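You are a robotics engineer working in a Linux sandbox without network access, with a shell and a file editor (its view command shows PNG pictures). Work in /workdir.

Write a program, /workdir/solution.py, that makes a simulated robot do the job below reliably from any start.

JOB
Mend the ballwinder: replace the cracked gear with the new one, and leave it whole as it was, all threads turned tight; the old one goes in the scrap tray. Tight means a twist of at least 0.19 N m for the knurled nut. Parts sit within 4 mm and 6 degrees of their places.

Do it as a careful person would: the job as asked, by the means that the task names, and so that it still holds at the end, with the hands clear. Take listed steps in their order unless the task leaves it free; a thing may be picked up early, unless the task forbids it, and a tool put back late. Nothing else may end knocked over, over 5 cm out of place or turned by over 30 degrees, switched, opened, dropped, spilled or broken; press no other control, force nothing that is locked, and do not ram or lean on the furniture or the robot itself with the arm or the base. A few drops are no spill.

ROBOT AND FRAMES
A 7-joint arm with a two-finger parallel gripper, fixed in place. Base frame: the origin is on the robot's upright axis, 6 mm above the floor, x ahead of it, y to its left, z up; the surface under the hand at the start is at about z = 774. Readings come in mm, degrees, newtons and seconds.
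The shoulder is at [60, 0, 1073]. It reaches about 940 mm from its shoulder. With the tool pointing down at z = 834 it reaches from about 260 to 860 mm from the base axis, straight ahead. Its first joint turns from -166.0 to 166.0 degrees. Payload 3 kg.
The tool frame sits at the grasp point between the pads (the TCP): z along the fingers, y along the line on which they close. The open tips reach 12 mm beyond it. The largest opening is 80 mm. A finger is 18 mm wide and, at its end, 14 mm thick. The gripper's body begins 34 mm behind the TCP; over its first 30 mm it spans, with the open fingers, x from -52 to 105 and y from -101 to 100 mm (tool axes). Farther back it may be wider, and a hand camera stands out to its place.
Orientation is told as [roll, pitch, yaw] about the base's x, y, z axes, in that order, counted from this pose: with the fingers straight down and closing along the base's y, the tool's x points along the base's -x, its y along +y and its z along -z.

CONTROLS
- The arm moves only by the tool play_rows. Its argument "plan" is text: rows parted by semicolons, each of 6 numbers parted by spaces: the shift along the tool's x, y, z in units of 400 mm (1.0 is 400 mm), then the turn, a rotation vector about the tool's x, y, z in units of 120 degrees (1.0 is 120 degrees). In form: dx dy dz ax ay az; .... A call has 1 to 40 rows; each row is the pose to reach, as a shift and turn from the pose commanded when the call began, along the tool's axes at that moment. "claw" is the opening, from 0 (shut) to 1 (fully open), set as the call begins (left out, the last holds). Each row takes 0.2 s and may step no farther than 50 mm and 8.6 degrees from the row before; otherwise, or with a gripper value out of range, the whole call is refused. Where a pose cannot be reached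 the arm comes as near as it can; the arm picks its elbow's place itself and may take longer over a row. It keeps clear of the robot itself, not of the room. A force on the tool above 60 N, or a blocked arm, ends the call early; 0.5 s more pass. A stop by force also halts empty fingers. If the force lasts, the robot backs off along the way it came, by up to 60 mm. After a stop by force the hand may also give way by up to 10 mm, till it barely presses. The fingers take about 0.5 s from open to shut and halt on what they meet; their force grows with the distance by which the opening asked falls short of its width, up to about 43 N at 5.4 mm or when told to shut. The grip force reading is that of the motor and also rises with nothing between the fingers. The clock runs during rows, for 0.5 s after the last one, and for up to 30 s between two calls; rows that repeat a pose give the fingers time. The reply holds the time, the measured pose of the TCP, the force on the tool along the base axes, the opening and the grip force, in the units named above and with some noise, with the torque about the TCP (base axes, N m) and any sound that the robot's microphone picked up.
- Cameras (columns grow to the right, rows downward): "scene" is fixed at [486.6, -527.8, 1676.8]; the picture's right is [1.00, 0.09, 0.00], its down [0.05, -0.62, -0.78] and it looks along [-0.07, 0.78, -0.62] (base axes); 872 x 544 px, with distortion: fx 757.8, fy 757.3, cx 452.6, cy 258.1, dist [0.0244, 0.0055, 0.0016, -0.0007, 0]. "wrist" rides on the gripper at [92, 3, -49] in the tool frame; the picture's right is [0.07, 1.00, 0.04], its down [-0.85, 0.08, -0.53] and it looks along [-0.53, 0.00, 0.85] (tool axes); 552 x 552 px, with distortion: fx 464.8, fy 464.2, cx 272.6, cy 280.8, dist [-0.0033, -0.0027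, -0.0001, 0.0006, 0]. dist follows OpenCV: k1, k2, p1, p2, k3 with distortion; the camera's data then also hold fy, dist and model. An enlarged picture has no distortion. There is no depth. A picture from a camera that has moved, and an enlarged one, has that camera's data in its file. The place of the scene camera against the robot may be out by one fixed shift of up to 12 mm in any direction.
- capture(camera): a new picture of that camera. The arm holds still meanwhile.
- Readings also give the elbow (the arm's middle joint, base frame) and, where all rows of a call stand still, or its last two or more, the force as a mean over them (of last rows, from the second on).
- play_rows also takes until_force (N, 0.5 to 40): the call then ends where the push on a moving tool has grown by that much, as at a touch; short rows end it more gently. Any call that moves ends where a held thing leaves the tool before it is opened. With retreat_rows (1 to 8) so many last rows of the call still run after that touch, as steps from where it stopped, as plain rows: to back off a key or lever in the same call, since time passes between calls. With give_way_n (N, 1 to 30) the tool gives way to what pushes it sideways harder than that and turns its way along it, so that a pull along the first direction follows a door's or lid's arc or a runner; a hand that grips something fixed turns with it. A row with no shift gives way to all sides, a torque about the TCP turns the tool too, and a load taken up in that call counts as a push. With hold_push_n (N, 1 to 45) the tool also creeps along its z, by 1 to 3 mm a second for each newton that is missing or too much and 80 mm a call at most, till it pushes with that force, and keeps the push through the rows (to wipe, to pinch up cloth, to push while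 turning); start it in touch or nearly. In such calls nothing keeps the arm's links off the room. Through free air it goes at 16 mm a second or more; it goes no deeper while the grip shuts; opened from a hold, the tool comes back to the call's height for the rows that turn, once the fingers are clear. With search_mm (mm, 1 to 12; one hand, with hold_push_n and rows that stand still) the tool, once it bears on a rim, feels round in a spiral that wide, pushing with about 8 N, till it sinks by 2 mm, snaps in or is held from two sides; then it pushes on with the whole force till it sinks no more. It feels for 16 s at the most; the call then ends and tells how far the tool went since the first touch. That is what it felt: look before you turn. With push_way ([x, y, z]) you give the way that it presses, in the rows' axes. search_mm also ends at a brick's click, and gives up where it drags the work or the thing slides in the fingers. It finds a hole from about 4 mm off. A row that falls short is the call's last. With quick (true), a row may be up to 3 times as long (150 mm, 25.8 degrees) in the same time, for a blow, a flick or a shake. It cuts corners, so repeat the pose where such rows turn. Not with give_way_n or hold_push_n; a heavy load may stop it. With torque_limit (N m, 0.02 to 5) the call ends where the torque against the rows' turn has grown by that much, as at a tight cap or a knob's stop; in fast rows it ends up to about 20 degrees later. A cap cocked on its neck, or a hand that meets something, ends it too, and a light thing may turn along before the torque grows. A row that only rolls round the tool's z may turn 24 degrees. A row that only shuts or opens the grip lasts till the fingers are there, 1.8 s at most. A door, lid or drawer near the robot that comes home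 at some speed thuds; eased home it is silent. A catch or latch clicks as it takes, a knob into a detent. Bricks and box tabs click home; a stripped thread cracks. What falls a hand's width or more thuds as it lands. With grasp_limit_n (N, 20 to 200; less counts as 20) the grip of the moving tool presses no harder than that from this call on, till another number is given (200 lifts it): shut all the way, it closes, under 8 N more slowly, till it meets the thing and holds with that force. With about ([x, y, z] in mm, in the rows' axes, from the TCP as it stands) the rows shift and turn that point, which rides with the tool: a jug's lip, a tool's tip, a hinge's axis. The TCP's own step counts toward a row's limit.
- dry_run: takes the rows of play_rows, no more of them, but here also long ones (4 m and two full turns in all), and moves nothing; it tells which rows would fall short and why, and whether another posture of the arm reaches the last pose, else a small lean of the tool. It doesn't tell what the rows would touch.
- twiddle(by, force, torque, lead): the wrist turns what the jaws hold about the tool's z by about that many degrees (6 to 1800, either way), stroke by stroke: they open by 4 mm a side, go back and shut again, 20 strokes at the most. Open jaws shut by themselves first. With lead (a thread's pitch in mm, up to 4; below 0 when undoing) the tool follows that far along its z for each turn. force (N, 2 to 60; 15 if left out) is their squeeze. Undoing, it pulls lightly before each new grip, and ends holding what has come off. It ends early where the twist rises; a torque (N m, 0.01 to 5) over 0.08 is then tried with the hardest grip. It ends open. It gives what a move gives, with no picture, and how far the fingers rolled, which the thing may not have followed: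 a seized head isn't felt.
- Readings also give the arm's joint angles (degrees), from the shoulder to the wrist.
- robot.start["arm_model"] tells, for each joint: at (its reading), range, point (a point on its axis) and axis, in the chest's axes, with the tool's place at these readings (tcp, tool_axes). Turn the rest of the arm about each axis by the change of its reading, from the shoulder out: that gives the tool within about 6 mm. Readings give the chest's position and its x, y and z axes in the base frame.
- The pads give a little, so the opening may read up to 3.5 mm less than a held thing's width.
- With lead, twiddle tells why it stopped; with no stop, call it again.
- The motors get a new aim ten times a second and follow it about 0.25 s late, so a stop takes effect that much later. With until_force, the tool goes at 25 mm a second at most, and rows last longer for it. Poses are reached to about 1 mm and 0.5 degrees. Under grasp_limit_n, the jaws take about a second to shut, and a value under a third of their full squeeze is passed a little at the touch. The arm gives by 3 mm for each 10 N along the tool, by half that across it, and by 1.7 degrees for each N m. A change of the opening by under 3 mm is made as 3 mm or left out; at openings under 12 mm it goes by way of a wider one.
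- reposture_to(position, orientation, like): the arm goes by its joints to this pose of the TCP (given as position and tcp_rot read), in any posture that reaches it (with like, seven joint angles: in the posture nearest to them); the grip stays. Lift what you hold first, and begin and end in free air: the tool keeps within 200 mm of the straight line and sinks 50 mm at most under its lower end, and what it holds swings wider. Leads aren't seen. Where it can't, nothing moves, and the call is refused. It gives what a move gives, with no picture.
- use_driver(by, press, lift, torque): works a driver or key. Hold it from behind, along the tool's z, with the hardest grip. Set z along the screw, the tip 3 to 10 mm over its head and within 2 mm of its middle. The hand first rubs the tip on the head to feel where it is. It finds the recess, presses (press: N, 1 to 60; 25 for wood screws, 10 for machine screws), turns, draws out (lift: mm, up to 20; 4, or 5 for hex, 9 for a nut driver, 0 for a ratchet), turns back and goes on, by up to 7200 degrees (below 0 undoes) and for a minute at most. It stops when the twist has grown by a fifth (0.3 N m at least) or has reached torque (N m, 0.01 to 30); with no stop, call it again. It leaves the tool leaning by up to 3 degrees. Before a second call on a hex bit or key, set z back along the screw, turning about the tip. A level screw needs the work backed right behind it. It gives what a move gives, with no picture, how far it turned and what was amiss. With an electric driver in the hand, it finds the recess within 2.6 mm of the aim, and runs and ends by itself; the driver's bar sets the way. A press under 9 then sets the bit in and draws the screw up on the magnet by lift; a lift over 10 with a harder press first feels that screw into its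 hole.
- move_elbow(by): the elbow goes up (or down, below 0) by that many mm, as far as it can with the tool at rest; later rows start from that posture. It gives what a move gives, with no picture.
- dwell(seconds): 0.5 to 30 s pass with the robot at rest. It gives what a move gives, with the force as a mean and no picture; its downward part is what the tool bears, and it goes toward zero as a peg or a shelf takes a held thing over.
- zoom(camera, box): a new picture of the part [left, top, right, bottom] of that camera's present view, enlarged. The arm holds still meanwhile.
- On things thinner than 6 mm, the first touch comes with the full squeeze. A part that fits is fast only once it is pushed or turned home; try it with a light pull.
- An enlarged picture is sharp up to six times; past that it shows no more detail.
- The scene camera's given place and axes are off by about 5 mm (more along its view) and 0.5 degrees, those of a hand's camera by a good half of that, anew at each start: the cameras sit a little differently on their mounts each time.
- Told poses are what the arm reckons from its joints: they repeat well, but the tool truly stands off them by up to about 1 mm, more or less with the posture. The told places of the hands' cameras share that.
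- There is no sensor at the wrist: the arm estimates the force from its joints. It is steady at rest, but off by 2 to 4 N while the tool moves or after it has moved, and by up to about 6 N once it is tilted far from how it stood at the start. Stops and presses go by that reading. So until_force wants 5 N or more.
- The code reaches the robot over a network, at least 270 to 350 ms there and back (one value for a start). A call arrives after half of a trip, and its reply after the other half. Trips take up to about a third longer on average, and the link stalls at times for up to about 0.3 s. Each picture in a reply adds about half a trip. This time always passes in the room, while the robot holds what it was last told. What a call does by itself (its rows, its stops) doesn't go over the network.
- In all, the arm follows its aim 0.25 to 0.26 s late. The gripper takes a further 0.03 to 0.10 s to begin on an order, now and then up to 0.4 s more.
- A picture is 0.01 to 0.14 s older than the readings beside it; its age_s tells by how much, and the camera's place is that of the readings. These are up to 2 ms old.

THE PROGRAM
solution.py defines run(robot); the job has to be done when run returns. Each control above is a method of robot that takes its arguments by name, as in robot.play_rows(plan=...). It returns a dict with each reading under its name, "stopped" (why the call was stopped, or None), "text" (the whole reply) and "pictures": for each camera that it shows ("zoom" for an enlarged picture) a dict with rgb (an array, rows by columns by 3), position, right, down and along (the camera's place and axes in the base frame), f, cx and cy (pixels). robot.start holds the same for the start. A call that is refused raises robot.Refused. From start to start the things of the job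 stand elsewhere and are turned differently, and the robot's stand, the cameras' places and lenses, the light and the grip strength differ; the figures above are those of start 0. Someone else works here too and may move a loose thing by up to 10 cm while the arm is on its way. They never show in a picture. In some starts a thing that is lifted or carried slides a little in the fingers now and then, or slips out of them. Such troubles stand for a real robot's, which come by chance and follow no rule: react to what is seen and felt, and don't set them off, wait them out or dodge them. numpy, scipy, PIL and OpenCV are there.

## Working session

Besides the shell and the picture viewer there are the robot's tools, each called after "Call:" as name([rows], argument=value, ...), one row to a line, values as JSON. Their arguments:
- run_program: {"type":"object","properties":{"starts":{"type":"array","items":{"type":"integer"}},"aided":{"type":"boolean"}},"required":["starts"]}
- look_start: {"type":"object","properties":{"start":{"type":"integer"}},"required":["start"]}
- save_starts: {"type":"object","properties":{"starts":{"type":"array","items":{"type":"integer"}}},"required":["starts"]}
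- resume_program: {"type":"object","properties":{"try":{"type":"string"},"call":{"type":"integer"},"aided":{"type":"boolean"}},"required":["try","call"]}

Start 0 reads:
time: 0.0
position: [58.7, 492.8, 1102.4]
tcp_rot: [0.0, 0.0, 0.0]
wrist_force: [0.1, 0.0, -0.1]
ft_torque: [-0.01, 0.01, -0.02]
gripper_width: 80.1
grasp_force: 0.0
joint angles: [60.5, -12.2, 27.9, 126.0, 6.3, 65.0, 85.3]
elbow: [29.0, 23.0, 1397.0]
chest position: [0.1, 0.0, 1072.9]
chest axes: [[1.0, 0.0001, 0.0], [-0.0001, 1.0, 0.0], [0.0, 0.0, 1.0]]
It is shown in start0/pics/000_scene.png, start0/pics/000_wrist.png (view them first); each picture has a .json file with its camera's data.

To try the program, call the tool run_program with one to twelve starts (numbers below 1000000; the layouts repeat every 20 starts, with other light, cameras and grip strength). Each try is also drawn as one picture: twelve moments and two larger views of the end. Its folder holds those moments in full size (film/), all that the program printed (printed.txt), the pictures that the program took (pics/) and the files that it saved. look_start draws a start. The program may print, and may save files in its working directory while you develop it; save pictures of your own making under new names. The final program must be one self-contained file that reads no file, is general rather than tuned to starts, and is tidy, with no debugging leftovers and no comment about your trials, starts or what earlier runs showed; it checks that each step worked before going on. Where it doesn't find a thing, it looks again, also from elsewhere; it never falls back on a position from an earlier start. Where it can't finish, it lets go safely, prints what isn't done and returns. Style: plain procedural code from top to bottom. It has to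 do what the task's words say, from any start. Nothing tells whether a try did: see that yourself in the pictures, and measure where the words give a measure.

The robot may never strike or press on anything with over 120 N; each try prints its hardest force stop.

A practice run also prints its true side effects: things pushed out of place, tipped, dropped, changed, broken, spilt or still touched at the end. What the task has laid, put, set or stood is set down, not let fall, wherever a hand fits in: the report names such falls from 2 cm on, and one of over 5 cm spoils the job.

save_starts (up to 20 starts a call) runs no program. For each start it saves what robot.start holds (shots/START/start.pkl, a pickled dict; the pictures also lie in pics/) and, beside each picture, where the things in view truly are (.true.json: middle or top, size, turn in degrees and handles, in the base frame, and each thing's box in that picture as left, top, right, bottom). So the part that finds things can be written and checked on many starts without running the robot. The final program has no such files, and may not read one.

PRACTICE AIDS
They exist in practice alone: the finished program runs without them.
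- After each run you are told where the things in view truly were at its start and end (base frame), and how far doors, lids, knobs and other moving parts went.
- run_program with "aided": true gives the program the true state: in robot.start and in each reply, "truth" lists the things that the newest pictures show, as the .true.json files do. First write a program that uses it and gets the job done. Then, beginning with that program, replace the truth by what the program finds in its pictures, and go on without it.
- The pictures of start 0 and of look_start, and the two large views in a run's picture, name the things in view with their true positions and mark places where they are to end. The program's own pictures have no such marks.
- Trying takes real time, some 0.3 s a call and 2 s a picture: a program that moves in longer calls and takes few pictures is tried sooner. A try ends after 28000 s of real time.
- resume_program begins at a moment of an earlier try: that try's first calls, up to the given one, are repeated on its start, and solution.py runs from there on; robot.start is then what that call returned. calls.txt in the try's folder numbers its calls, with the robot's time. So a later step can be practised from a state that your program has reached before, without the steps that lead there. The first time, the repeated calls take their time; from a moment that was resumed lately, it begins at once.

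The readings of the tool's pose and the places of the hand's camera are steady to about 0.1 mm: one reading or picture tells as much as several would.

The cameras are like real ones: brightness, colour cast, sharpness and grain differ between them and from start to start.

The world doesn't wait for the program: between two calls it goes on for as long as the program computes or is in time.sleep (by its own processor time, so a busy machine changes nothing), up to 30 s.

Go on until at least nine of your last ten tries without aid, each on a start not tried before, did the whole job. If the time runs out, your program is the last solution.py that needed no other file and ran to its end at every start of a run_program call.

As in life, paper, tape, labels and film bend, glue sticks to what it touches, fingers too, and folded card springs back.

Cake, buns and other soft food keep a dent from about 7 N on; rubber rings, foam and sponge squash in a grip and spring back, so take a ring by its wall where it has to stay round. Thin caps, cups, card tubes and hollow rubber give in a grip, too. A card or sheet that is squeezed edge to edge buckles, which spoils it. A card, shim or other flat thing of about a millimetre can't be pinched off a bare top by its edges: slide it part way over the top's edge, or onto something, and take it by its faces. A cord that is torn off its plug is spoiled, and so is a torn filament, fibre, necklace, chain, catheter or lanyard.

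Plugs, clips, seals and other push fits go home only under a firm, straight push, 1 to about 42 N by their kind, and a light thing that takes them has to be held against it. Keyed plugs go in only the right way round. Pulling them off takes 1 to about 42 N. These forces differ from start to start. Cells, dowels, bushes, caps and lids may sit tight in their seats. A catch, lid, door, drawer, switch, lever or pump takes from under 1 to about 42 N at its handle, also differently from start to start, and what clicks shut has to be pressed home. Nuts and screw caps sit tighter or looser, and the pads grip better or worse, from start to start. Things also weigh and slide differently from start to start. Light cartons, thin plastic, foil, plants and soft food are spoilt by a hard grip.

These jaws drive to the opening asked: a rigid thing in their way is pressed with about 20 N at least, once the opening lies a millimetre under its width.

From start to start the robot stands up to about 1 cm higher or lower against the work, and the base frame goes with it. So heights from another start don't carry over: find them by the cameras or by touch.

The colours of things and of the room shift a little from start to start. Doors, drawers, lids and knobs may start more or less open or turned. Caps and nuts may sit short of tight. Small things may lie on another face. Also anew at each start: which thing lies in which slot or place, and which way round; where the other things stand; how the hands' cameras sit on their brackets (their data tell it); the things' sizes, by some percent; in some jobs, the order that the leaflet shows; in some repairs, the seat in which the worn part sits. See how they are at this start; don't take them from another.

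```bash
cd /workdir; ls -laR . | head -50; cat start0/pics/*.json; nproc; free -g; python3 -c "import cv2, numpy, scipy; print(cv2.__version__, numpy.__version__, scipy.__version__)"
```

```text
.:
total 16
drwxr-xr-x  4 agent agent 4096 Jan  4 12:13 .
drwxr-xr-x 22 root  root  4096 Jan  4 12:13 ..
drwxr-xr-x  2 agent agent 4096 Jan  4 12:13 pics
drwxr-xr-x  3 agent agent 4096 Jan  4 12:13 start0

./pics:
total 8
drwxr-xr-x 2 agent agent 4096 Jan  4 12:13 .
drwxr-xr-x 4 agent agent 4096 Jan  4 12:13 ..

./start0:
total 12
drwxr-xr-x 3 agent agent 4096 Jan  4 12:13 .
drwxr-xr-x 4 agent agent 4096 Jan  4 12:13 ..
drwxr-xr-x 2 agent agent 4096 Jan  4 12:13 pics

./start0/pics:
total 1036
drwxr-xr-x 2 agent agent   4096 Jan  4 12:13 .
drwxr-xr-x 3 agent agent   4096 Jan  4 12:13 ..
-rw-r--r-- 1 agent agent    274 Jan  1  1970 000_scene.json
-rw-r--r-- 1 agent agent 641386 Jan  1  1970 000_scene.png
-rw-r--r-- 1 agent agent    276 Jan  1  1970 000_wrist.json
-rw-r--r-- 1 agent agent 399778 Jan  1  1970 000_wrist.png
{"position": [486.6, -527.8, 1676.8], "right": [0.9963, 0.0858, 0.0], "down": [0.0534, -0.6205, -0.7824], "along": [-0.0671, 0.7795, -0.6228], "f": 757.8, "cx": 452.6, "cy": 258.1, "fy": 757.3, "dist": [0.0244, 0.0055, 0.0016, -0.0007, 0], "model": "radial", "age_s": 0.094}{"position": [-32.2, 494.8, 1151.1], "right": [-0.0692, 0.9968, -0.0395], "down": [0.8459, 0.0795, 0.5272], "along": [0.5287, 0.003, -0.8488], "f": 464.8, "cx": 272.6, "cy": 280.8, "fy": 464.2, "dist": [-0.0033, -0.0027, -0.0001, 0.0006, 0], "model": "radial", "age_s": 0.033}2
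               total        used        free      shared  buff/cache   available
Mem:               3           0           3           0           0           3
Swap:              0           0           0
4.12.0 2.3.5 1.16.1
```

View /workdir/start0/pics/000_scene.png

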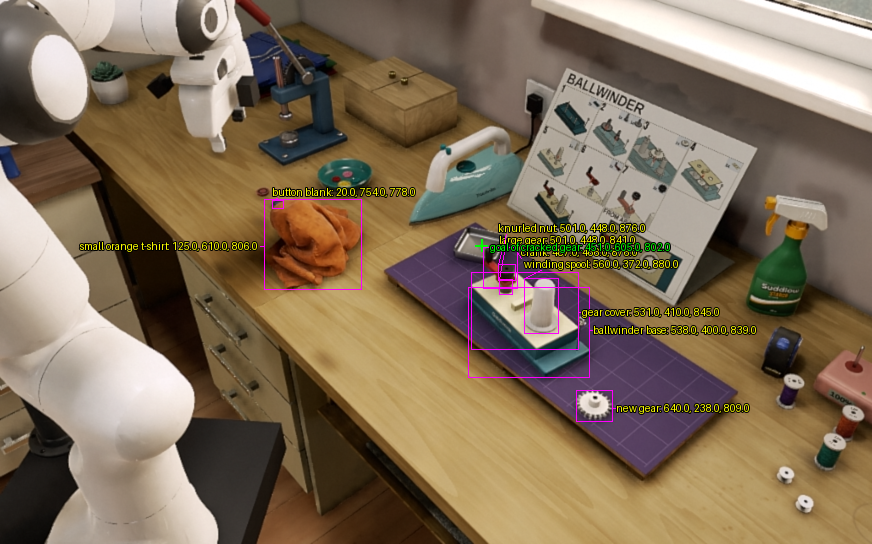

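View /workdir/start0/pics/000_wrist.png

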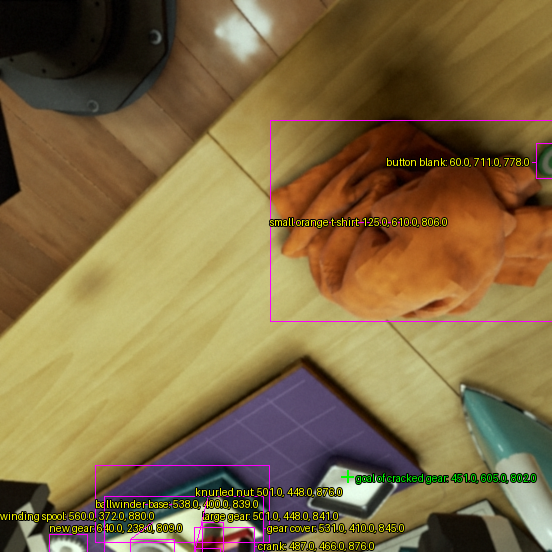

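Call:
save_starts(starts=[0,1,2,3,4,5,6,7,8,9,10,11,12,13,14,15,16,17,18,19])

```text
shots/0: start.pkl, pics/000_scene.true.json, pics/000_wrist.true.json
shots/1: start.pkl, pics/000_scene.true.json, pics/000_wrist.true.json
shots/2: start.pkl, pics/000_scene.true.json, pics/000_wrist.true.json
shots/3: start.pkl, pics/000_scene.true.json, pics/000_wrist.true.json
shots/4: start.pkl, pics/000_scene.true.json, pics/000_wrist.true.json
shots/5: start.pkl, pics/000_scene.true.json, pics/000_wrist.true.json
shots/6: start.pkl, pics/000_scene.true.json, pics/000_wrist.true.json
shots/7: start.pkl, pics/000_scene.true.json, pics/000_wrist.true.json
shots/8: start.pkl, pics/000_scene.true.json, pics/000_wrist.true.json
shots/9: start.pkl, pics/000_scene.true.json, pics/000_wrist.true.json
shots/10: start.pkl, pics/000_scene.true.json, pics/000_wrist.true.json
shots/11: start.pkl, pics/000_scene.true.json, pics/000_wrist.true.json
shots/12: start.pkl, pics/000_scene.true.json, pics/000_wrist.true.json
shots/13: start.pkl, pics/000_scene.true.json, pics/000_wrist.true.json
shots/14: start.pkl, pics/000_scene.true.json, pics/000_wrist.true.json
shots/15: start.pkl, pics/000_scene.true.json, pics/000_wrist.true.json
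shots/16: start.pkl, pics/000_scene.true.json, pics/000_wrist.true.json
shots/17: start.pkl, pics/000_scene.true.json, pics/000_wrist.true.json
shots/18: start.pkl, pics/000_scene.true.json, pics/000_wrist.true.json
shots/19: start.pkl, pics/000_scene.true.json, pics/000_wrist.true.json
```

```bash
cd /workdir; ls shots shots/0 shots/0/pics; cat shots/0/pics/*scene*.true.json; python3 -c "
import pickle
d=pickle.load(open('shots/0/start.pkl','rb'))
for k,v in d.items():
    if k!='pictures': print(k,':',v)
for k,v in d['pictures'].items(): print(k,{a:b for a,b in v.items() if a!='rgb'})
"
```

```text
shots:
0
1
10
11
12
13
14
15
16
17
18
19
2
3
4
5
6
7
8
9

shots/0:
pics
start.pkl

shots/0/pics:
000_scene.json
000_scene.png
000_scene.true.json
000_wrist.json
000_wrist.png
000_wrist.true.json
{"time_s": 0.0, "things": [{"name": "ballwinder base", "centre": [538.0, 400.0, 839.0], "size": [216.0, 92.0, 81.0], "yaw": -52.0, "tilt": 0, "foot_top_z": [799.0, 880.0], "box": [468, 287, 589, 377]}, {"name": "large gear", "centre": [501.0, 448.0, 841.0], "size": [71.0, 71.0, 54.0], "yaw": -52.0, "tilt": 0, "foot_top_z": [814.0, 868.0], "box": [499, 279, 512, 294]}, {"name": "new gear", "centre": [640.0, 238.0, 809.0], "size": [52.0, 52.0, 21.0], "yaw": 65.0, "tilt": 0, "foot_top_z": [799.0, 820.0], "box": [576, 390, 612, 421]}, {"name": "gear cover", "centre": [531.0, 410.0, 845.0], "size": [180.0, 84.0, 15.0], "yaw": -52.0, "tilt": 0, "foot_top_z": [837.0, 852.0], "box": [471, 272, 578, 349]}, {"name": "winding spool", "centre": [560.0, 372.0, 880.0], "size": [54.0, 54.0, 79.0], "yaw": -52.0, "tilt": 0, "foot_top_z": [841.0, 919.0], "box": [524, 278, 558, 333]}, {"name": "crank", "centre": [487.0, 466.0, 876.0], "size": [70.0, 25.0, 35.0], "yaw": 128.0, "tilt": 0, "foot_top_z":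 [858.0, 893.0], "box": [483, 247, 517, 288]}, {"name": "knurled nut", "centre": [501.0, 448.0, 876.0], "size": [27.0, 27.0, 17.0], "yaw": -52.0, "tilt": 0, "foot_top_z": [868.0, 885.0], "box": [498, 264, 515, 280]}, {"name": "scrap", "top": [451.0, 605.0, 802.0], "size": [77.0, 77.0], "yaw": 164.0}, {"name": "small orange t-shirt", "centre": [125.0, 610.0, 806.0], "corners": [[162.0, 504.0, 778.0], [172.0, 728.0, 782.0], [85.0, 711.0, 776.0], [107.0, 490.0, 778.0]], "top_z": 885.0, "own_corners": [[185.0, 559.0, 776.0], [127.0, 603.0, 776.0], [158.0, 715.0, 775.0], [111.0, 517.0, 775.0]], "lies_open": 0.2, "neck": [80.0, 685.0, 779.0], "box": [264, 199, 361, 289]}, {"name": "button blank", "centre": [60.0, 711.0, 778.0], "size": [25.0, 25.0, 7.0], "yaw": -56.0, "tilt": 0, "foot_top_z": [774.0, 781.0]}, {"name": "button blank", "centre": [20.0, 754.0, 778.0], "size": [25.0, 25.0, 7.0], "yaw": -41.0, "tilt": 0, "foot_top_z": [774.0, 781.0], "box": [272, 200, 283, 208]}]}stopped : None
text : time: 0.0
position: [58.7, 492.8, 1102.4]
tcp_rot: [0.0, 0.0, 0.0]
wrist_force: [0.1, 0.0, -0.1]
ft_torque: [-0.01, 0.01, -0.02]
gripper_width: 80.1
grasp_force: 0.0
joint angles: [60.5, -12.2, 27.9, 126.0, 6.3, 65.0, 85.3]
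elbow: [29.0, 23.0, 1397.0]
chest position: [0.1, 0.0, 1072.9]
chest axes: [[1.0, 0.0001, 0.0], [-0.0001, 1.0, 0.0], [0.0, 0.0, 1.0]]
time : 0.0
position : [58.7, 492.8, 1102.4]
tcp_rot : [0.0, 0.0, 0.0]
wrist_force : [0.1, 0.0, -0.1]
ft_torque : [-0.01, 0.01, -0.02]
gripper_width : 80.1
grasp_force : 0.0
joint angles : [60.5, -12.2, 27.9, 126.0, 6.3, 65.0, 85.3]
elbow : [29.0, 23.0, 1397.0]
chest position : [0.1, 0.0, 1072.9]
chest axes : [[1.0, 0.0001, 0.0], [-0.0001, 1.0, 0.0], [0.0, 0.0, 1.0]]
arm_model : {'at': [60.53, -12.2, 27.89, 125.96, 6.29, 64.97, 85.25], 'range': [[-164.0, 164.0], [-99.0, 99.0], [-164.0, 164.0], [6.0, 174.0], [-164.0, 164.0], [-33.0, 179.0], [-209.0, 119.0]], 'point': [[60.0, 0.0, 0.0], [60.0, 0.0, 0.0], [27.1, -58.1, 308.9], [28.6, 22.9, 324.3], [51.5, 405.0, 236.2], [51.5, 405.0, 236.2], [58.8, 492.7, 129.3]], 'axis': [[0.0, 0.0, 1.0], [-0.8706, 0.4919, 0.0], [-0.104, -0.184, 0.9774], [-0.9944, 0.0368, -0.0988], [0.0754, 0.9031, -0.4228], [-0.9965, 0.0835, 0.0005], [-0.0005, 0.0003, -1.0]], 'slides': [False, False, False, False, False, False, False], 'tcp': [58.8, 492.7, 29.3], 'tool_axes': [[-1.0, 0.0007, 0.0005], [0.0007, 1.0, 0.0003], [-0.0005, 0.0003, -1.0]]}
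scene {'position': array([ 486.6, -527.8, 1676.8]), 'right': array([0.9963, 0.0858, 0.    ]), 'down': array([ 0.0534, -0.6205, -0.7824]), 'along': array([-0.0671,  0.7795, -0.6228]), 'f': 757.8, 'cx': 452.6, 'cy': 258.1, 'fy': 757.3, 'dist': array([ 0.0244,  0.0055,  0.0016, -0.0007,  0.    ]), 'model': 'radial', 'age_s': 0.094}
wrist {'position': array([ -32.2,  494.8, 1151.1]), 'right': array([-0.0692,  0.9968, -0.0395]), 'down': array([0.8459, 0.0795, 0.5272]), 'along': array([ 0.5287,  0.003 , -0.8488]), 'f': 464.8, 'cx': 272.6, 'cy': 280.8, 'fy': 464.2, 'dist': array([-0.0033, -0.0027, -0.0001,  0.0006,  0.    ]), 'model': 'radial', 'age_s': 0.033}
```

```bash
cd /workdir; cat > mont.py <<'E'
import cv2, numpy as np, sys
def mont(ims, cols, w=None):
    if w: ims=[cv2.resize(i,(w,int(i.shape[0]*w/i.shape[1])),interpolation=cv2.INTER_AREA) for i in ims]
    H=max(i.shape[0] for i in ims); W=max(i.shape[1] for i in ims)
    rows=(len(ims)+cols-1)//cols
    o=np.zeros((rows*H,cols*W,3),np.uint8)
    for k,i in enumerate(ims):
        if i.ndim==2: i=cv2.cvtColor(i,cv2.COLOR_GRAY2BGR)
        o[k//cols*H:k//cols*H+i.shape[0],k%cols*W:k%cols*W+i.shape[1]]=i
    return o
if __name__=='__main__':
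    out,cols,w=sys.argv[1],int(sys.argv[2]),int(sys.argv[3])
    ims=[]
    for f in sys.argv[4:]:
        i=cv2.imread(f)
        if w: i=cv2.resize(i,(w,int(i.shape[0]*w/i.shape[1])),interpolation=cv2.INTER_AREA)
        cv2.putText(i,f[-28:],(3,14),0,0.45,(0,255,255),1)
        ims.append(i)
    cv2.imwrite(out,mont(ims,cols))
E
mkdir -p v; python3 mont.py v/a.png 3 640 shots/{0,1,2,3,4,5,6,7,8}/pics/000_scene.png;  python3 mont.py v/b.png 3 640 shots/{9,10,11,12,13,14,15,16,17,18,19}/pics/000_scene.png
python3 -c "
import json,pickle
for s in range(20):
    d=pickle.load(open(f'shots/{s}/start.pkl','rb'))
    print(s,d['position'],d['tcp_rot'],d['joint angles'],d['chest position'],d['pictures']['scene']['position'])
    for t in json.load(open(f'shots/{s}/pics/000_scene.true.json'))['things']:
        if t['name'] in ('ballwinder base','large gear','new gear','gear cover','winding spool','crank','knurled nut','scrap') or 'gear' in t['name']:
            print('   ',t['name'],t.get('centre',t.get('top')),t['size'],t['yaw'],t.get('tilt'),t.get('foot_top_z'))
" | sed 's/\.0\b//g' > all.txt; head -100 all.txt
```

```text
0 [58.7, 492.8, 1102.4] [0, 0, 0] [60.5, -12.2, 27.9, 126, 6.3, 65, 85.3] [0.1, 0, 1072.9] [ 486.6 -527.8 1676.8]
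    ballwinder base [538, 400, 839] [216, 92, 81] -52 0 [799, 880]
    large gear [501, 448, 841] [71, 71, 54] -52 0 [814, 868]
    new gear [640, 238, 809] [52, 52, 21] 65 0 [799, 820]
    gear cover [531, 410, 845] [180, 84, 15] -52 0 [837, 852]
    winding spool [560, 372, 880] [54, 54, 79] -52 0 [841, 919]
    crank [487, 466, 876] [70, 25, 35] 128 0 [858, 893]
    knurled nut [501, 448, 876] [27, 27, 17] -52 0 [868, 885]
    scrap [451, 605, 802] [77, 77] 164 None None
1 [391.4, 123.7, 1058.6] [0, 0, 0] [24.4, -34.3, -3.7, 153.4, -2.4, 60.9, 22.5] [0.1, 0.1, 1072.8] [  -5.8  564.7 1559.6]
    ballwinder base [491, 290, 852] [224, 95, 84] -34 0 [810, 894]
    large gear [439, 325, 853] [74, 74, 56] -34 0 [826, 881]
    new gear [577, 78, 821] [53, 53, 22] 115 0 [810, 832]
    gear cover [481, 297, 857] [187, 87, 16] -34 0 [849, 865]
    winding spool [522, 269, 894] [56, 56, 81] -34 0 [853, 935]
    crank [420, 339, 890] [73, 26, 37] 146 0 [871, 908]
    knurled nut [439, 325, 890] [28, 28, 18] -34 0 [881, 899]
    scrap [375, 484, 814] [73, 73] 130 None None
2 [192.4, 443.8, 1106.7] [-0.1, 0, 0] [73.2, -16, 0.2, 130.7, 0.1, 65.4, 73.3] [0.1, 0.1, 1073] [-332.1  325.2 1575.8]
    ballwinder base [240, 539, 850] [211, 90, 79] 6 0 [810, 889]
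    large gear [182, 532, 851] [69, 69, 52] 6 0 [825, 878]
    new gear [407, 535, 821] [50, 50, 21] 133 0 [810, 831]
    gear cover [229, 537, 855] [176, 82, 15] 6 0 [848, 863]
    winding spool [275, 543, 890] [52, 52, 77] 6 0 [851, 928]
    crank [160, 530, 886] [68, 24, 35] -174 0 [868, 903]
    knurled nut [182, 532, 886] [26, 26, 17] 6 0 [878, 894]
    scrap [-4, 636, 815] [76, 76] 168 None None
3 [255, 489.8, 1092] [0, -0.1, 0.1] [67, -4.4, 1.3, 120.6, 0, 63.8, 68.2] [-0, 0.1, 1073.1] [-283.3  321.6 1550.6]
    ballwinder base [215, 607, 834] [211, 90, 79] -16 0 [794, 873]
    large gear [159, 622, 835] [70, 70, 53] -16 0 [809, 862]
    new gear [440, 521, 804] [50, 50, 21] 150 0 [794, 815]
    gear cover [204, 610, 839] [177, 83, 15] -16 0 [831, 847]
    winding spool [250, 597, 874] [53, 53, 77] -16 0 [835, 912]
    crank [137, 628, 869] [69, 24, 35] 165 0 [852, 887]
    knurled nut [159, 622, 870] [26, 26, 17] -16 0 [861, 878]
    scrap [17, 624, 798] [74, 74] 3 None None
4 [-154.4, 469.3, 1044.6] [0, 0, 0] [72.6, -5, 41.3, 127.1, 3.9, 56.7, 111.6] [-0.1, 0.2, 1073] [ 585.3  244.3 1582.8]
    ballwinder base [285, 643, 839] [221, 94, 83] -20 0 [798, 881]
    large gear [227, 664, 841] [73, 73, 55] -20 0 [813, 869]
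    new gear [472, 595, 809] [53, 53, 22] -175 0 [798, 819]
    gear cover [273, 647, 845] [185, 86, 16] -20 0 [837, 853]
    winding spool [320, 630, 881] [55, 55, 81] -20 0 [841, 922]
    crank [205, 672, 877] [72, 26, 36] 160 0 [859, 895]
    knurled nut [227, 664, 877] [28, 28, 18] -20 0 [868, 886]
    scrap [79, 709, 802] [83, 83] 144 None None
5 [491, 25, 1102.5] [0, 0, 0] [2.8, -21.4, 0.5, 136.4, 0.2, 65.1, 3.1] [-0.2, 0, 1073] [-319.8  475.8 1769.2]
    ballwinder base [552, 344, 835] [211, 90, 79] -35 0 [795, 874]
    large gear [504, 378, 836] [70, 70, 53] -35 0 [810, 863]
    new gear [648, 149, 805] [50, 50, 21] -153 0 [795, 816]
    gear cover [542, 351, 840] [177, 83, 15] -35 0 [833, 848]
    winding spool [581, 324, 875] [53, 53, 77] -35 0 [836, 913]
    crank [485, 391, 871] [69, 24, 35] 145 0 [853, 888]
    knurled nut [504, 378, 871] [26, 26, 17] -35 0 [863, 879]
    scrap [447, 515, 799] [76, 76] 12 None None
6 [492.8, 233.6, 1127.6] [0, 0.1, -0.1] [27.8, -11.7, 0.5, 123.3, 0.1, 68.5, 28.4] [-0.1, -0.1, 1073.1] [ 256.1 -711.9 1814.5]
    ballwinder base [592, -48, 840] [211, 90, 79] -104 0 [800, 879]
    large gear [606, 9, 841] [69, 69, 52] -104 0 [815, 868]
    new gear [568, -241, 811] [50, 50, 21] -89 0 [800, 821]
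    gear cover [595, -36, 845] [176, 82, 15] -104 0 [838, 853]
    winding spool [584, -82, 880] [52, 52, 77] -104 0 [842, 918]
    crank [611, 31, 876] [68, 24, 35] 76 0 [858, 893]
    knurled nut [606, 9, 876] [26, 26, 17] -104 0 [868, 885]
    scrap [675, 155, 804] [76, 76] -89 None None
7 [295.6, 384.7, 1138.4] [0, 0, 0] [57.1, -19.2, 1.3, 129.1, 0.4, 70.1, 58.1] [-0.1, -0.1, 1072.9] [ 700.4  -59.4 1547.7]
    ballwinder base [523, 500, 849] [216, 92, 81] -37 0 [808, 889]
    large gear [475, 536, 851] [71, 71, 54] -37 0 [824, 877]
    new gear [665, 313, 819] [52, 52, 21] 74 0 [808, 829]
    gear cover [514, 507, 854] [180, 84, 15] -37 0 [847, 862]
    winding spool [552, 478, 890] [54, 54, 79] -37 0 [851, 929]
    crank [457, 550, 886] [70, 25, 36] 143 0 [868, 903]
    knurled nut [475, 536, 886] [27, 27, 17] -37 0 [877, 895]
    scrap [415, 670, 812] [76, 76] -146 None None
8 [227.3, 453.6, 1079.8] [-0.1, 0.1, -0.2] [69.4, -11.2, 0.4, 129.9, 0.1, 61.4, 69.8] [0.1, -0.1, 1073] [-640.4  278.7 1671.9]
    ballwinder base [226, 609, 845] [217, 92, 81] -21 0 [804, 886]
    large gear [169, 630, 847] [71, 71, 54] -21 0 [820, 874]
    new gear [453, 526, 815] [52, 52, 21] 16 0 [804, 825]
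    gear cover [215, 613, 851] [181, 85, 15] -21 0 [843, 858]
    winding spool [260, 596, 886] [54, 54, 79] -21 0 [847, 926]
    crank [148, 638, 882] [70, 25, 36] 159 0 [864, 900]
    knurled nut [169, 630, 882] [27, 27, 17] -21 0 [874, 891]
    scrap [60, 691, 808] [76, 76] -122 None None
9 [369.9, 313.9, 1089.4] [0, 0, 0] [45.3, -19.2, 0, 136.4, 0, 62.9, 45.3] [-0.1, 0, 1073] [ -18.   599.5 1436.5]
    ballwinder base [581, 301, 837] [221, 94, 83] -70 0 [796, 879]
    large gear [560, 359, 839] [73, 73, 55] -70 0 [811, 866]
    new gear [652, 114, 806] [53, 53, 22] -36 0 [796, 817]
    gear cover [577, 313, 843] [184, 86, 16] -70 0 [835, 851]
    winding spool [594, 266, 879] [55, 55, 80] -70 0 [839, 919]
    crank [552, 381, 875] [72, 26, 36] 110 0 [856, 893]
    knurled nut [560, 359, 875] [27, 27, 18] -70 0 [866, 884]
    scrap [459, 496, 800] [78, 78] -121 None None
10 [386.9, 146.5, 1085.1] [0, 0, 0] [22.3, -34.9, 1.6, 149.8, 1, 65, 23.2] [-0, 0.1, 1073.1] [-218.8  646.  1893.5]
    ballwinder base [580, 473, 853] [222, 95, 83] -23 0 [812, 895]
    large gear [523, 497, 855] [73, 73, 55] -23 0 [828, 883]
    new gear [671, 281, 823] [53, 53, 22] -86 0 [812, 833]
    gear cover [569, 478, 859] [186, 87, 16] -23 0 [851, 867]
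    winding spool [614, 458, 896] [55, 55, 81] -23 0 [855, 936]
    crank [502, 507, 891] [72, 26, 37] 157 0 [873, 909]
    knurled nut [523, 497, 892] [28, 28, 18] -23 0 [883, 901]
    scrap [477, 629, 816] [76, 76] -1 None None
11 [307.8, -214, 1130.9] [0.1, 0, -0.1] [-16.6, -45.2, -19.3, 147.6, -13.9, 76.4, -27.1] [0.1, 0, 1073.3] [ 197.3  357.2 1493. ]
```

View /workdir/v/a.png

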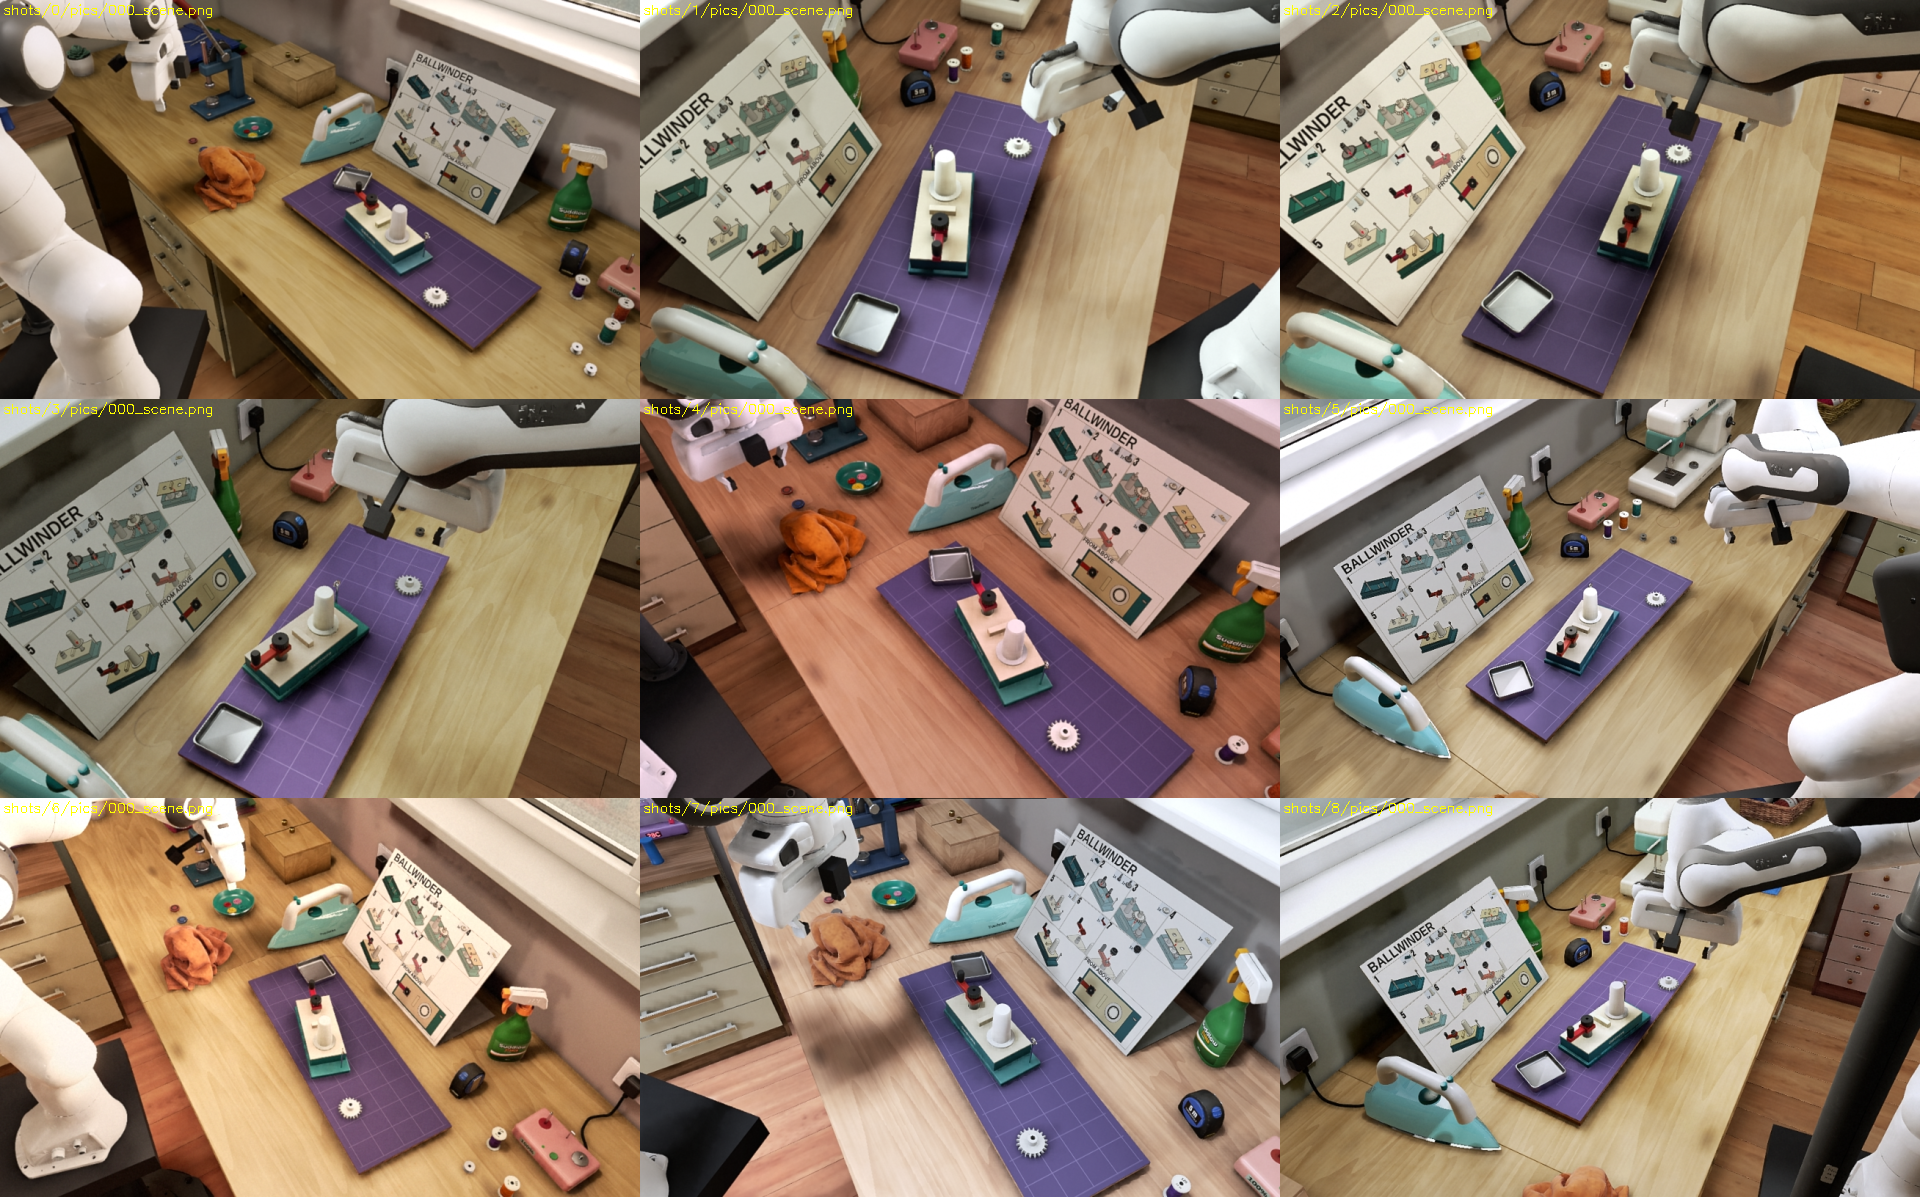

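View /workdir/v/b.png

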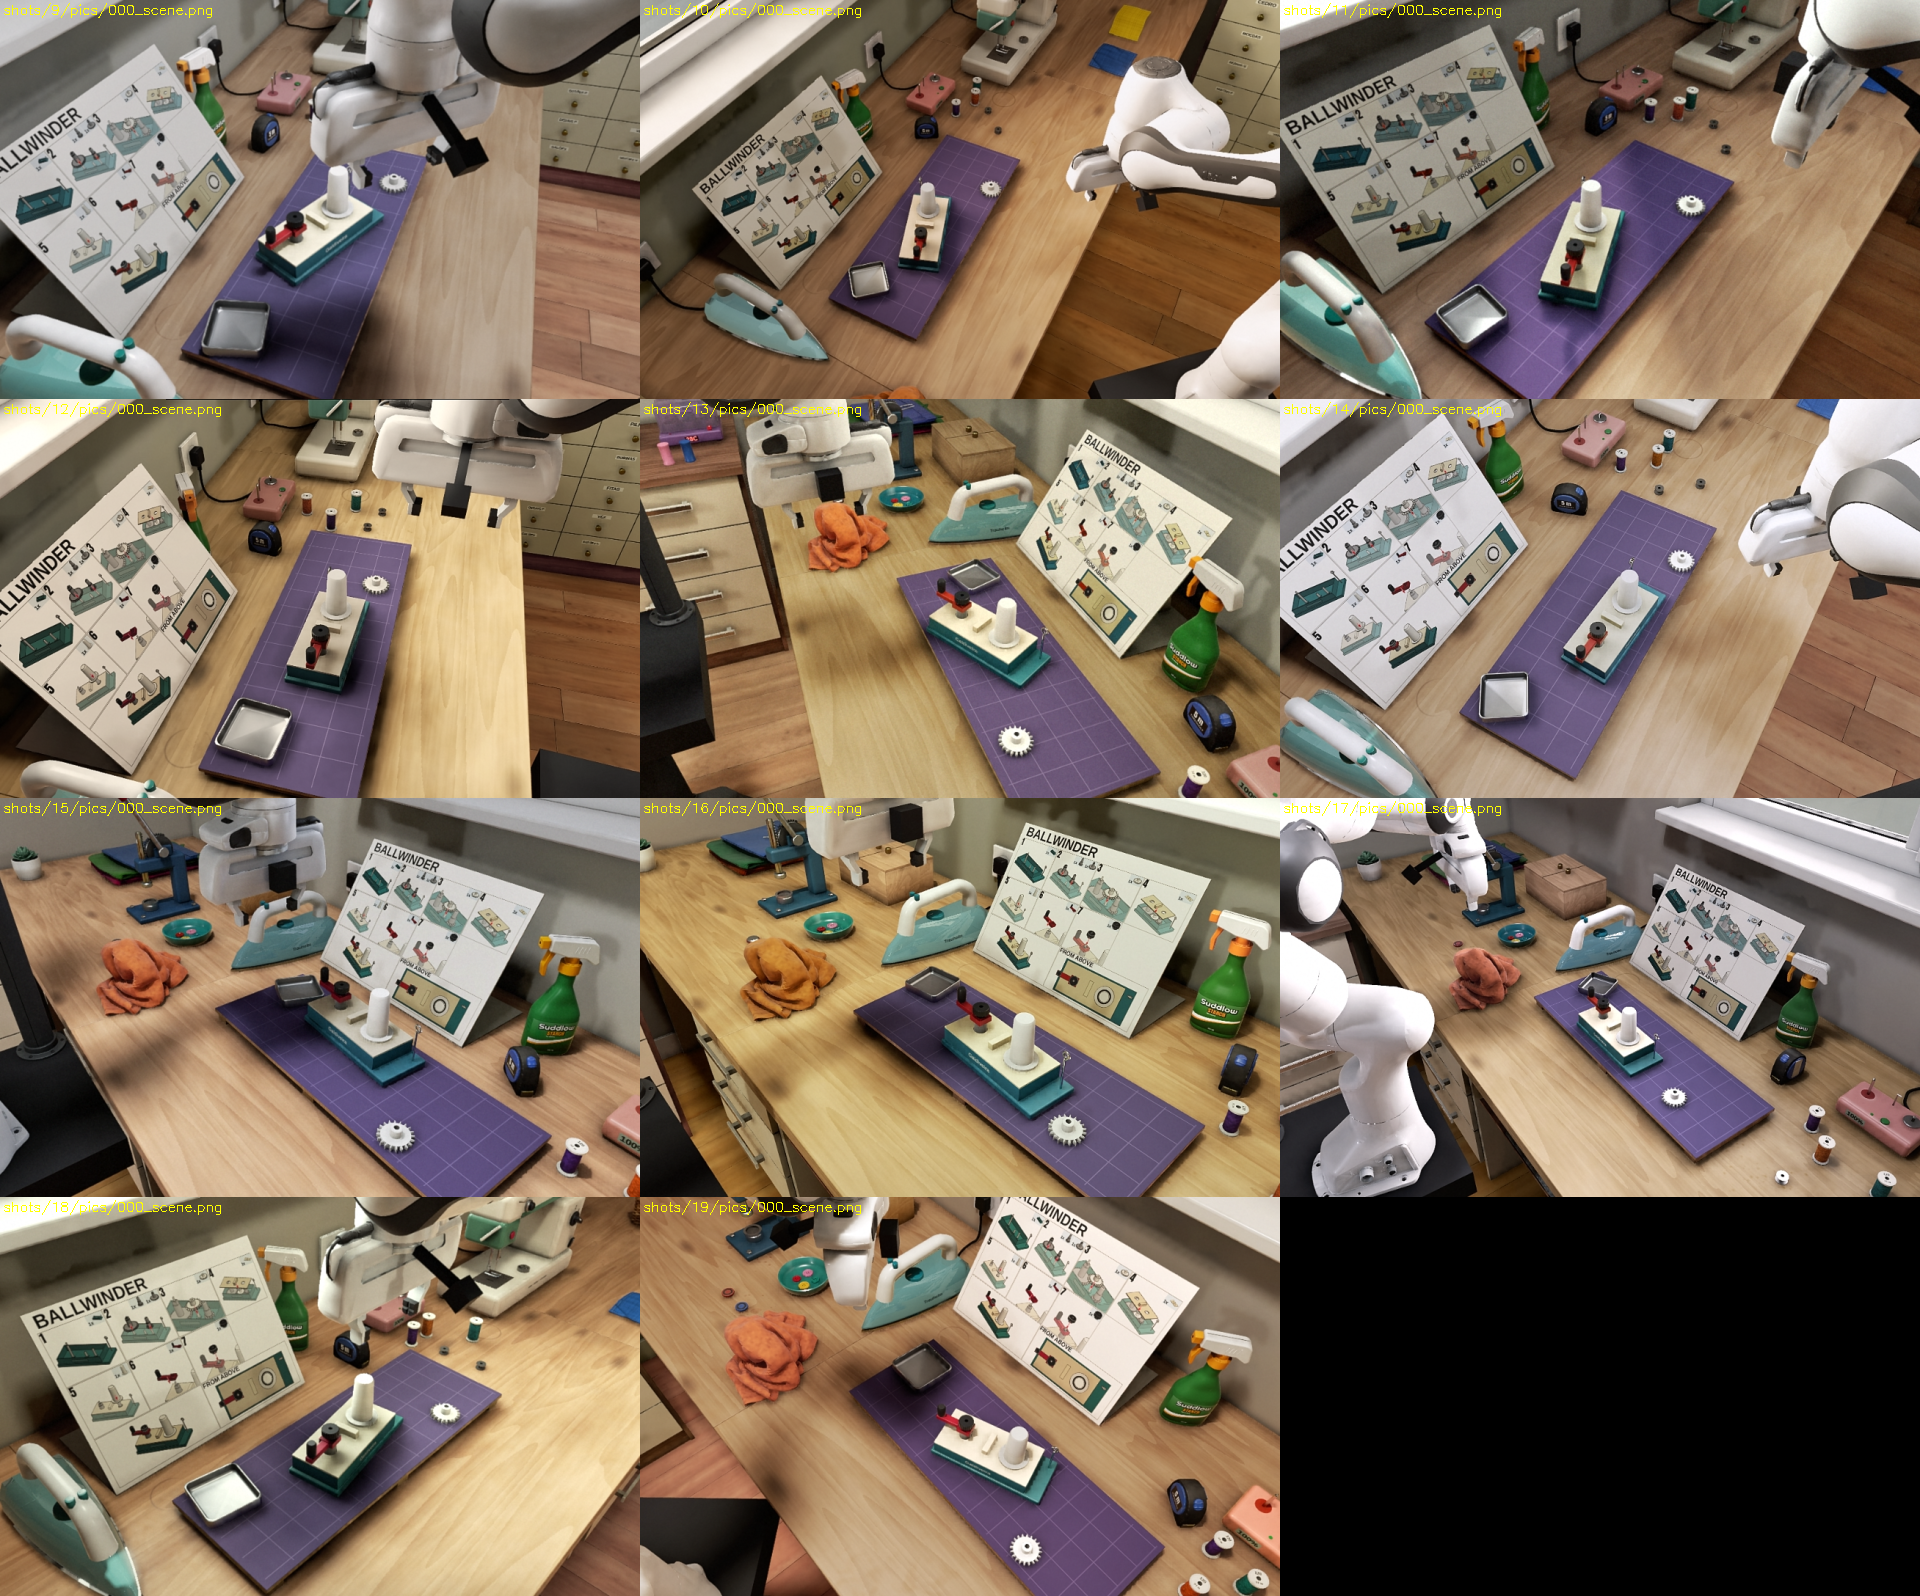

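```bash
cd /workdir; sed -n 100,200p all.txt | grep -E "^[0-9]|base|new|scrap"; python3 -c "
import pickle
for s in range(20):
    d=pickle.load(open(f'shots/{s}/start.pkl','rb'))
    w=d['pictures']['wrist']; c=d['pictures']['scene']
    print(s,w['position']-d['position'],w['right'],w['along'],w['f'],w['rgb'].shape,c['f'],c['rgb'].shape)
"
cat > lib0.py <<'E'
import numpy as np, cv2, pickle
from scipy.spatial.transform import Rotation as Rot
R0=np.diag([-1.,1.,-1.])
S={}
def rz(a): return Rot.from_euler('z',a,degrees=True).as_matrix()
def ry(a): return Rot.from_euler('y',a,degrees=True).as_matrix()
def rx(a): return Rot.from_euler('x',a,degrees=True).as_matrix()
def pose_of(r): return np.array(r['position'],float), Rot.from_euler('xyz',r['tcp_rot'],degrees=True).as_matrix()@R0
def init(robot):
    S['robot']=robot; S['p'],S['R']=pose_of(robot.start); S['r']=robot.start; S['n']=0
def down(yaw): return rz(yaw)@R0
def go(p,R=None,step=40,turn=8,hold=0,**kw):
    p=np.array(p,float); R=S['R'] if R is None else R
    d=S['R'].T@(p-S['p']); w=Rot.from_matrix(S['R'].T@R).as_rotvec(degrees=True)
    n=int(max(1,np.ceil(np.linalg.norm(d)/step),np.ceil(np.linalg.norm(w)/turn)))
    n=min(n,40-hold)
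    rows=[np.r_[d/400,w/120]*min(1,(i+1)/n) for i in range(n+hold)]
    r=S['robot'].play_rows(plan='; '.join(' '.join('%.6f'%v for v in q) for q in rows),**kw)
    S['r']=r
    if r['stopped'] or 'hold_push_n' in kw or 'give_way_n' in kw: S['p'],S['R']=pose_of(r)
    else: S['p'],S['R']=p,R
    return r
def brief(tag,r=None):
    r=r or S['r']
    print(tag,'t',r['time'],r['position'],r['tcp_rot'],'F',r['wrist_force'],'T',r['ft_torque'],'w',r['gripper_width'],r['grasp_force'],'stop',r['stopped'])
def snap(name,cam='wrist',box=None):
    r=S['robot'].capture(camera=cam) if box is None else S['robot'].zoom(camera=cam,box=[int(v) for v in box])
    pic=r['pictures'][cam if box is None else 'zoom']
    pickle.dump(dict(pic=pic,truth=r.get('truth'),pos=r.get('position'),rot=r.get('tcp_rot')),open(f'{name}.pkl','wb'))
    return pic,r
def proj(c,P):
    d=np.asarray(P,float)-c['position']; z=d@c['along']
    return np.stack([c['cx']+c['f']*(d@c['right'])/z,c['cy']+c.get('fy',c['f'])*(d@c['down'])/z],-1)
def thing(tr,name):
    tr=tr['things'] if isinstance(tr,dict) else tr
    for t in tr:
        if t['name']==name: return t
E
cat lib0.py > solution.py; cat >> solution.py <<'E'
def run(robot):
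    init(robot)
    print(robot.start['truth'])
    tr=robot.start['truth']
    b=thing(tr,'ballwinder base'); yaw=b['yaw']; c=np.array(b['centre']); c[2]=b['foot_top_z'][0]
    snap('leaf','scene',[20,40,420,400])
    snap('leaf1','scene',[20,100,220,260])
    snap('leaf2','scene',[190,60,390,220])
    snap('leaf3','scene',[70,200,270,360])
    snap('leaf4','scene',[200,160,400,320])
    snap('w','scene',[380,230,570,410])
    for k,(a,h,back) in enumerate([(90,260,60),(90,160,0),(0,170,0),(170,170,0)]):
        R=down(yaw+a)
        p=c+R[:,0]*back+[0,0,h]
        r=go(p,R); print(r['text']); print(r.keys())
        pic,r=snap(f'w{k}'); print(r['text'])
E
```

```text
11 [307.8, -214, 1130.9] [0.1, 0, -0.1] [-16.6, -45.2, -19.3, 147.6, -13.9, 76.4, -27.1] [0.1, 0, 1073.3] [ 197.3  357.2 1493. ]
    ballwinder base [577, -146, 845] [220, 94, 83] -67 0 [804, 886]
    new gear [497, -358, 815] [52, 52, 21] 24 0 [804, 825]
    scrap [627, 61, 808] [75, 75] -99 None None
12 [175.6, 415.7, 1135.1] [0, 0.1, 0.1] [73.5, -22.7, 0.8, 132.7, 0.4, 69.9, 74] [-0.2, 0, 1073] [-389.6  409.4 1474.8]
    ballwinder base [240, 583, 838] [222, 95, 83] 1 0 [796, 880]
    new gear [412, 539, 807] [53, 53, 22] -138 0 [796, 818]
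    scrap [24, 637, 801] [84, 84] -2 None None
13 [163.4, 481.8, 1083.6] [0.1, 0, 0] [77.6, -9.9, 0.3, 128, 0, 61.9, 77.9] [0, 0, 1073.1] [ 851.8  374.5 1458.7]
    ballwinder base [251, 713, 841] [219, 93, 82] 24 0 [800, 882]
    new gear [457, 657, 810] [52, 52, 21] 55 0 [800, 821]
    scrap [56, 781, 803] [79, 79] 103 None None
14 [403.7, 106.6, 1112.9] [0, 0, 0] [15.7, -35.5, 1.3, 146.2, 0.8, 69.4, 16.5] [-0.1, 0.1, 1072.8] [  70.2  489.5 1666.4]
    ballwinder base [536, 310, 854] [213, 91, 80] -49 0 [814, 894]
    new gear [645, 143, 824] [51, 51, 21] 35 0 [814, 835]
    scrap [452, 525, 818] [74, 74] 78 None None
15 [168, 496.6, 1060.7] [0, 0, 0] [76.9, -6, 0.8, 127.2, 0.1, 58.9, 77.6] [0, -0.1, 1072.9] [ 771.   106.9 1372.8]
    ballwinder base [265, 619, 848] [225, 96, 84] -4 0 [806, 891]
    new gear [459, 507, 817] [54, 54, 22] 55 0 [806, 828]
    scrap [73, 624, 810] [80, 80] 66 None None
16 [126.9, 529.4, 1137.4] [0.1, 0, 0] [79.4, -4.8, 3.3, 114.3, 0.3, 70.4, 82.6] [-0, 0, 1072.9] [ 684.4  141.1 1397.5]
    ballwinder base [252, 637, 843] [220, 94, 83] -5 0 [802, 884]
    new gear [405, 606, 812] [53, 53, 22] 37 0 [802, 823]
    scrap [-5, 703, 805] [77, 77] -172 None None
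17 [341.6, 226, 1124.1] [0, 0, 0] [50.9, -36.2, -10.2, 144.5, -6.4, 71.4, 44.6] [-0.1, 0, 1073] [  20.3 -780.9 1625.2]
    ballwinder base [566, -26, 835] [214, 91, 80] -88 0 [795, 875]
    new gear [566, -228, 805] [51, 51, 21] 3 0 [795, 815]
    scrap [643, 178, 799] [75, 75] 28 None None
18 [476.4, -47.6, 1113.1] [0, -0.1, 0] [-5.2, -24.3, -1.2, 137.4, -0.5, 66.7, -6.1] [0.2, -0, 1073.2] [ 114.1  413.  1454.3]
    ballwinder base [572, -105, 838] [219, 93, 82] -79 0 [797, 879]
    new gear [510, -293, 807] [52, 52, 21] 141 0 [797, 818]
    scrap [627, 117, 800] [85, 85] 171 None None
19 [361.3, 368, 1148.6] [0, 0, 0] [49.5, -15.1, 1.1, 123.7, 0.3, 71.4, 50.5] [0, 0.2, 1073] [ 476.5 -195.5 1644.7]
    ballwinder base [567, 270, 849] [210, 90, 79] -28 0 [809, 888]
    new gear [612, 104, 820] [50, 50, 21] -126 0 [809, 830]
    scrap [431, 472, 813] [85, 85] 130 None None
0 [-90.9   2.   48.7] [-0.0692  0.9968 -0.0395] [ 0.5287  0.003  -0.8488] 464.8 (552, 552, 3) 757.8 (544, 872, 3)
1 [-91.9   1.3  53.1] [ 0.0102  0.9976 -0.0686] [ 0.5104 -0.0641 -0.8575] 496.5 (552, 552, 3) 742.8 (544, 872, 3)
2 [-88.8   5.3  53.9] [0.0408 0.9951 0.0902] [ 0.5613  0.0519 -0.8261] 587.5 (552, 552, 3) 757.8 (544, 872, 3)
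3 [-90.4  -2.5  51.8] [-0.0243  0.9995  0.0212] [ 0.5378  0.0308 -0.8425] 458.6 (552, 552, 3) 757.8 (544, 872, 3)
4 [-92.4  -3.8  49.9] [0.0541 0.9948 0.0863] [ 0.518   0.046  -0.8541] 512.6 (552, 552, 3) 680.6 (544, 872, 3)
5 [-91.9  -2.5  52.4] [-0.0634  0.9964 -0.0566] [ 0.5313 -0.0143 -0.8471] 551.6 (552, 552, 3) 773.0 (544, 872, 3)
6 [-88.9  -3.5  53.6] [-0.0109  0.9995  0.0288] [ 0.5565  0.0299 -0.8304] 494.4 (552, 552, 3) 721.0 (544, 872, 3)
7 [-84.7  -2.5  51.3] [0.011  0.9999 0.0098] [ 0.5886  0.0015 -0.8084] 492.7 (552, 552, 3) 641.7 (544, 872, 3)
8 [-89.    3.7  54.2] [0.0849 0.9944 0.0623] [ 0.5747  0.0023 -0.8184] 502.4 (552, 552, 3) 750.3 (544, 872, 3)
9 [-87.3  -2.5  53.9] [-0.0461  0.9989  0.0157] [ 0.5804  0.0396 -0.8134] 523.0 (552, 552, 3) 735.5 (544, 872, 3)
10 [-84.5   1.7  52. ] [-0.1054  0.9941 -0.0235] [ 0.5821  0.0424 -0.812 ] 545.5 (552, 552, 3) 765.3 (544, 872, 3)
11 [-91.3  -6.9  51.5] [ 0.0612  0.9974 -0.0375] [ 0.6243 -0.0676 -0.7783] 481.0 (552, 552, 3) 757.8 (544, 872, 3)
12 [-85.9   3.8  49.2] [ 0.0381  0.9979 -0.0535] [ 0.5131 -0.0655 -0.8558] 475.0 (552, 552, 3) 728.2 (544, 872, 3)
13 [-89.2  -0.6  48.7] [0.0363 0.9989 0.0304] [ 0.6183  0.0014 -0.7859] 529.4 (552, 552, 3) 707.2 (544, 872, 3)
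14 [-86.9   4.1  49.9] [-0.0566  0.996  -0.0704] [ 0.5905 -0.0234 -0.8067] 490.2 (552, 552, 3) 742.8 (544, 872, 3)
15 [-84.2  -6.5  47.8] [-0.081   0.9951 -0.0558] [ 5.632e-01 -5.000e-04 -8.264e-01] 568.7 (552, 552, 3) 691.5 (544, 872, 3)
16 [-89.1  -1.3  51.4] [-0.0537  0.9984 -0.0166] [ 0.5824  0.0178 -0.8127] 561.7 (552, 552, 3) 728.2 (544, 872, 3)
17 [-90.7   3.6  51.2] [0.0463 0.9984 0.0311] [ 0.4963  0.004  -0.8681] 468.8 (552, 552, 3) 735.5 (544, 872, 3)
18 [-90.1  -6.9  48.6] [ 0.05    0.9977 -0.0468] [ 0.5146 -0.066  -0.8549] 439.7 (552, 552, 3) 757.8 (544, 872, 3)
19 [-81.9  -2.6  47.4] [-0.0281  0.9982 -0.052 ] [ 0.6161 -0.0237 -0.7873] 558.2 (552, 552, 3) 710.5 (544, 872, 3)
```

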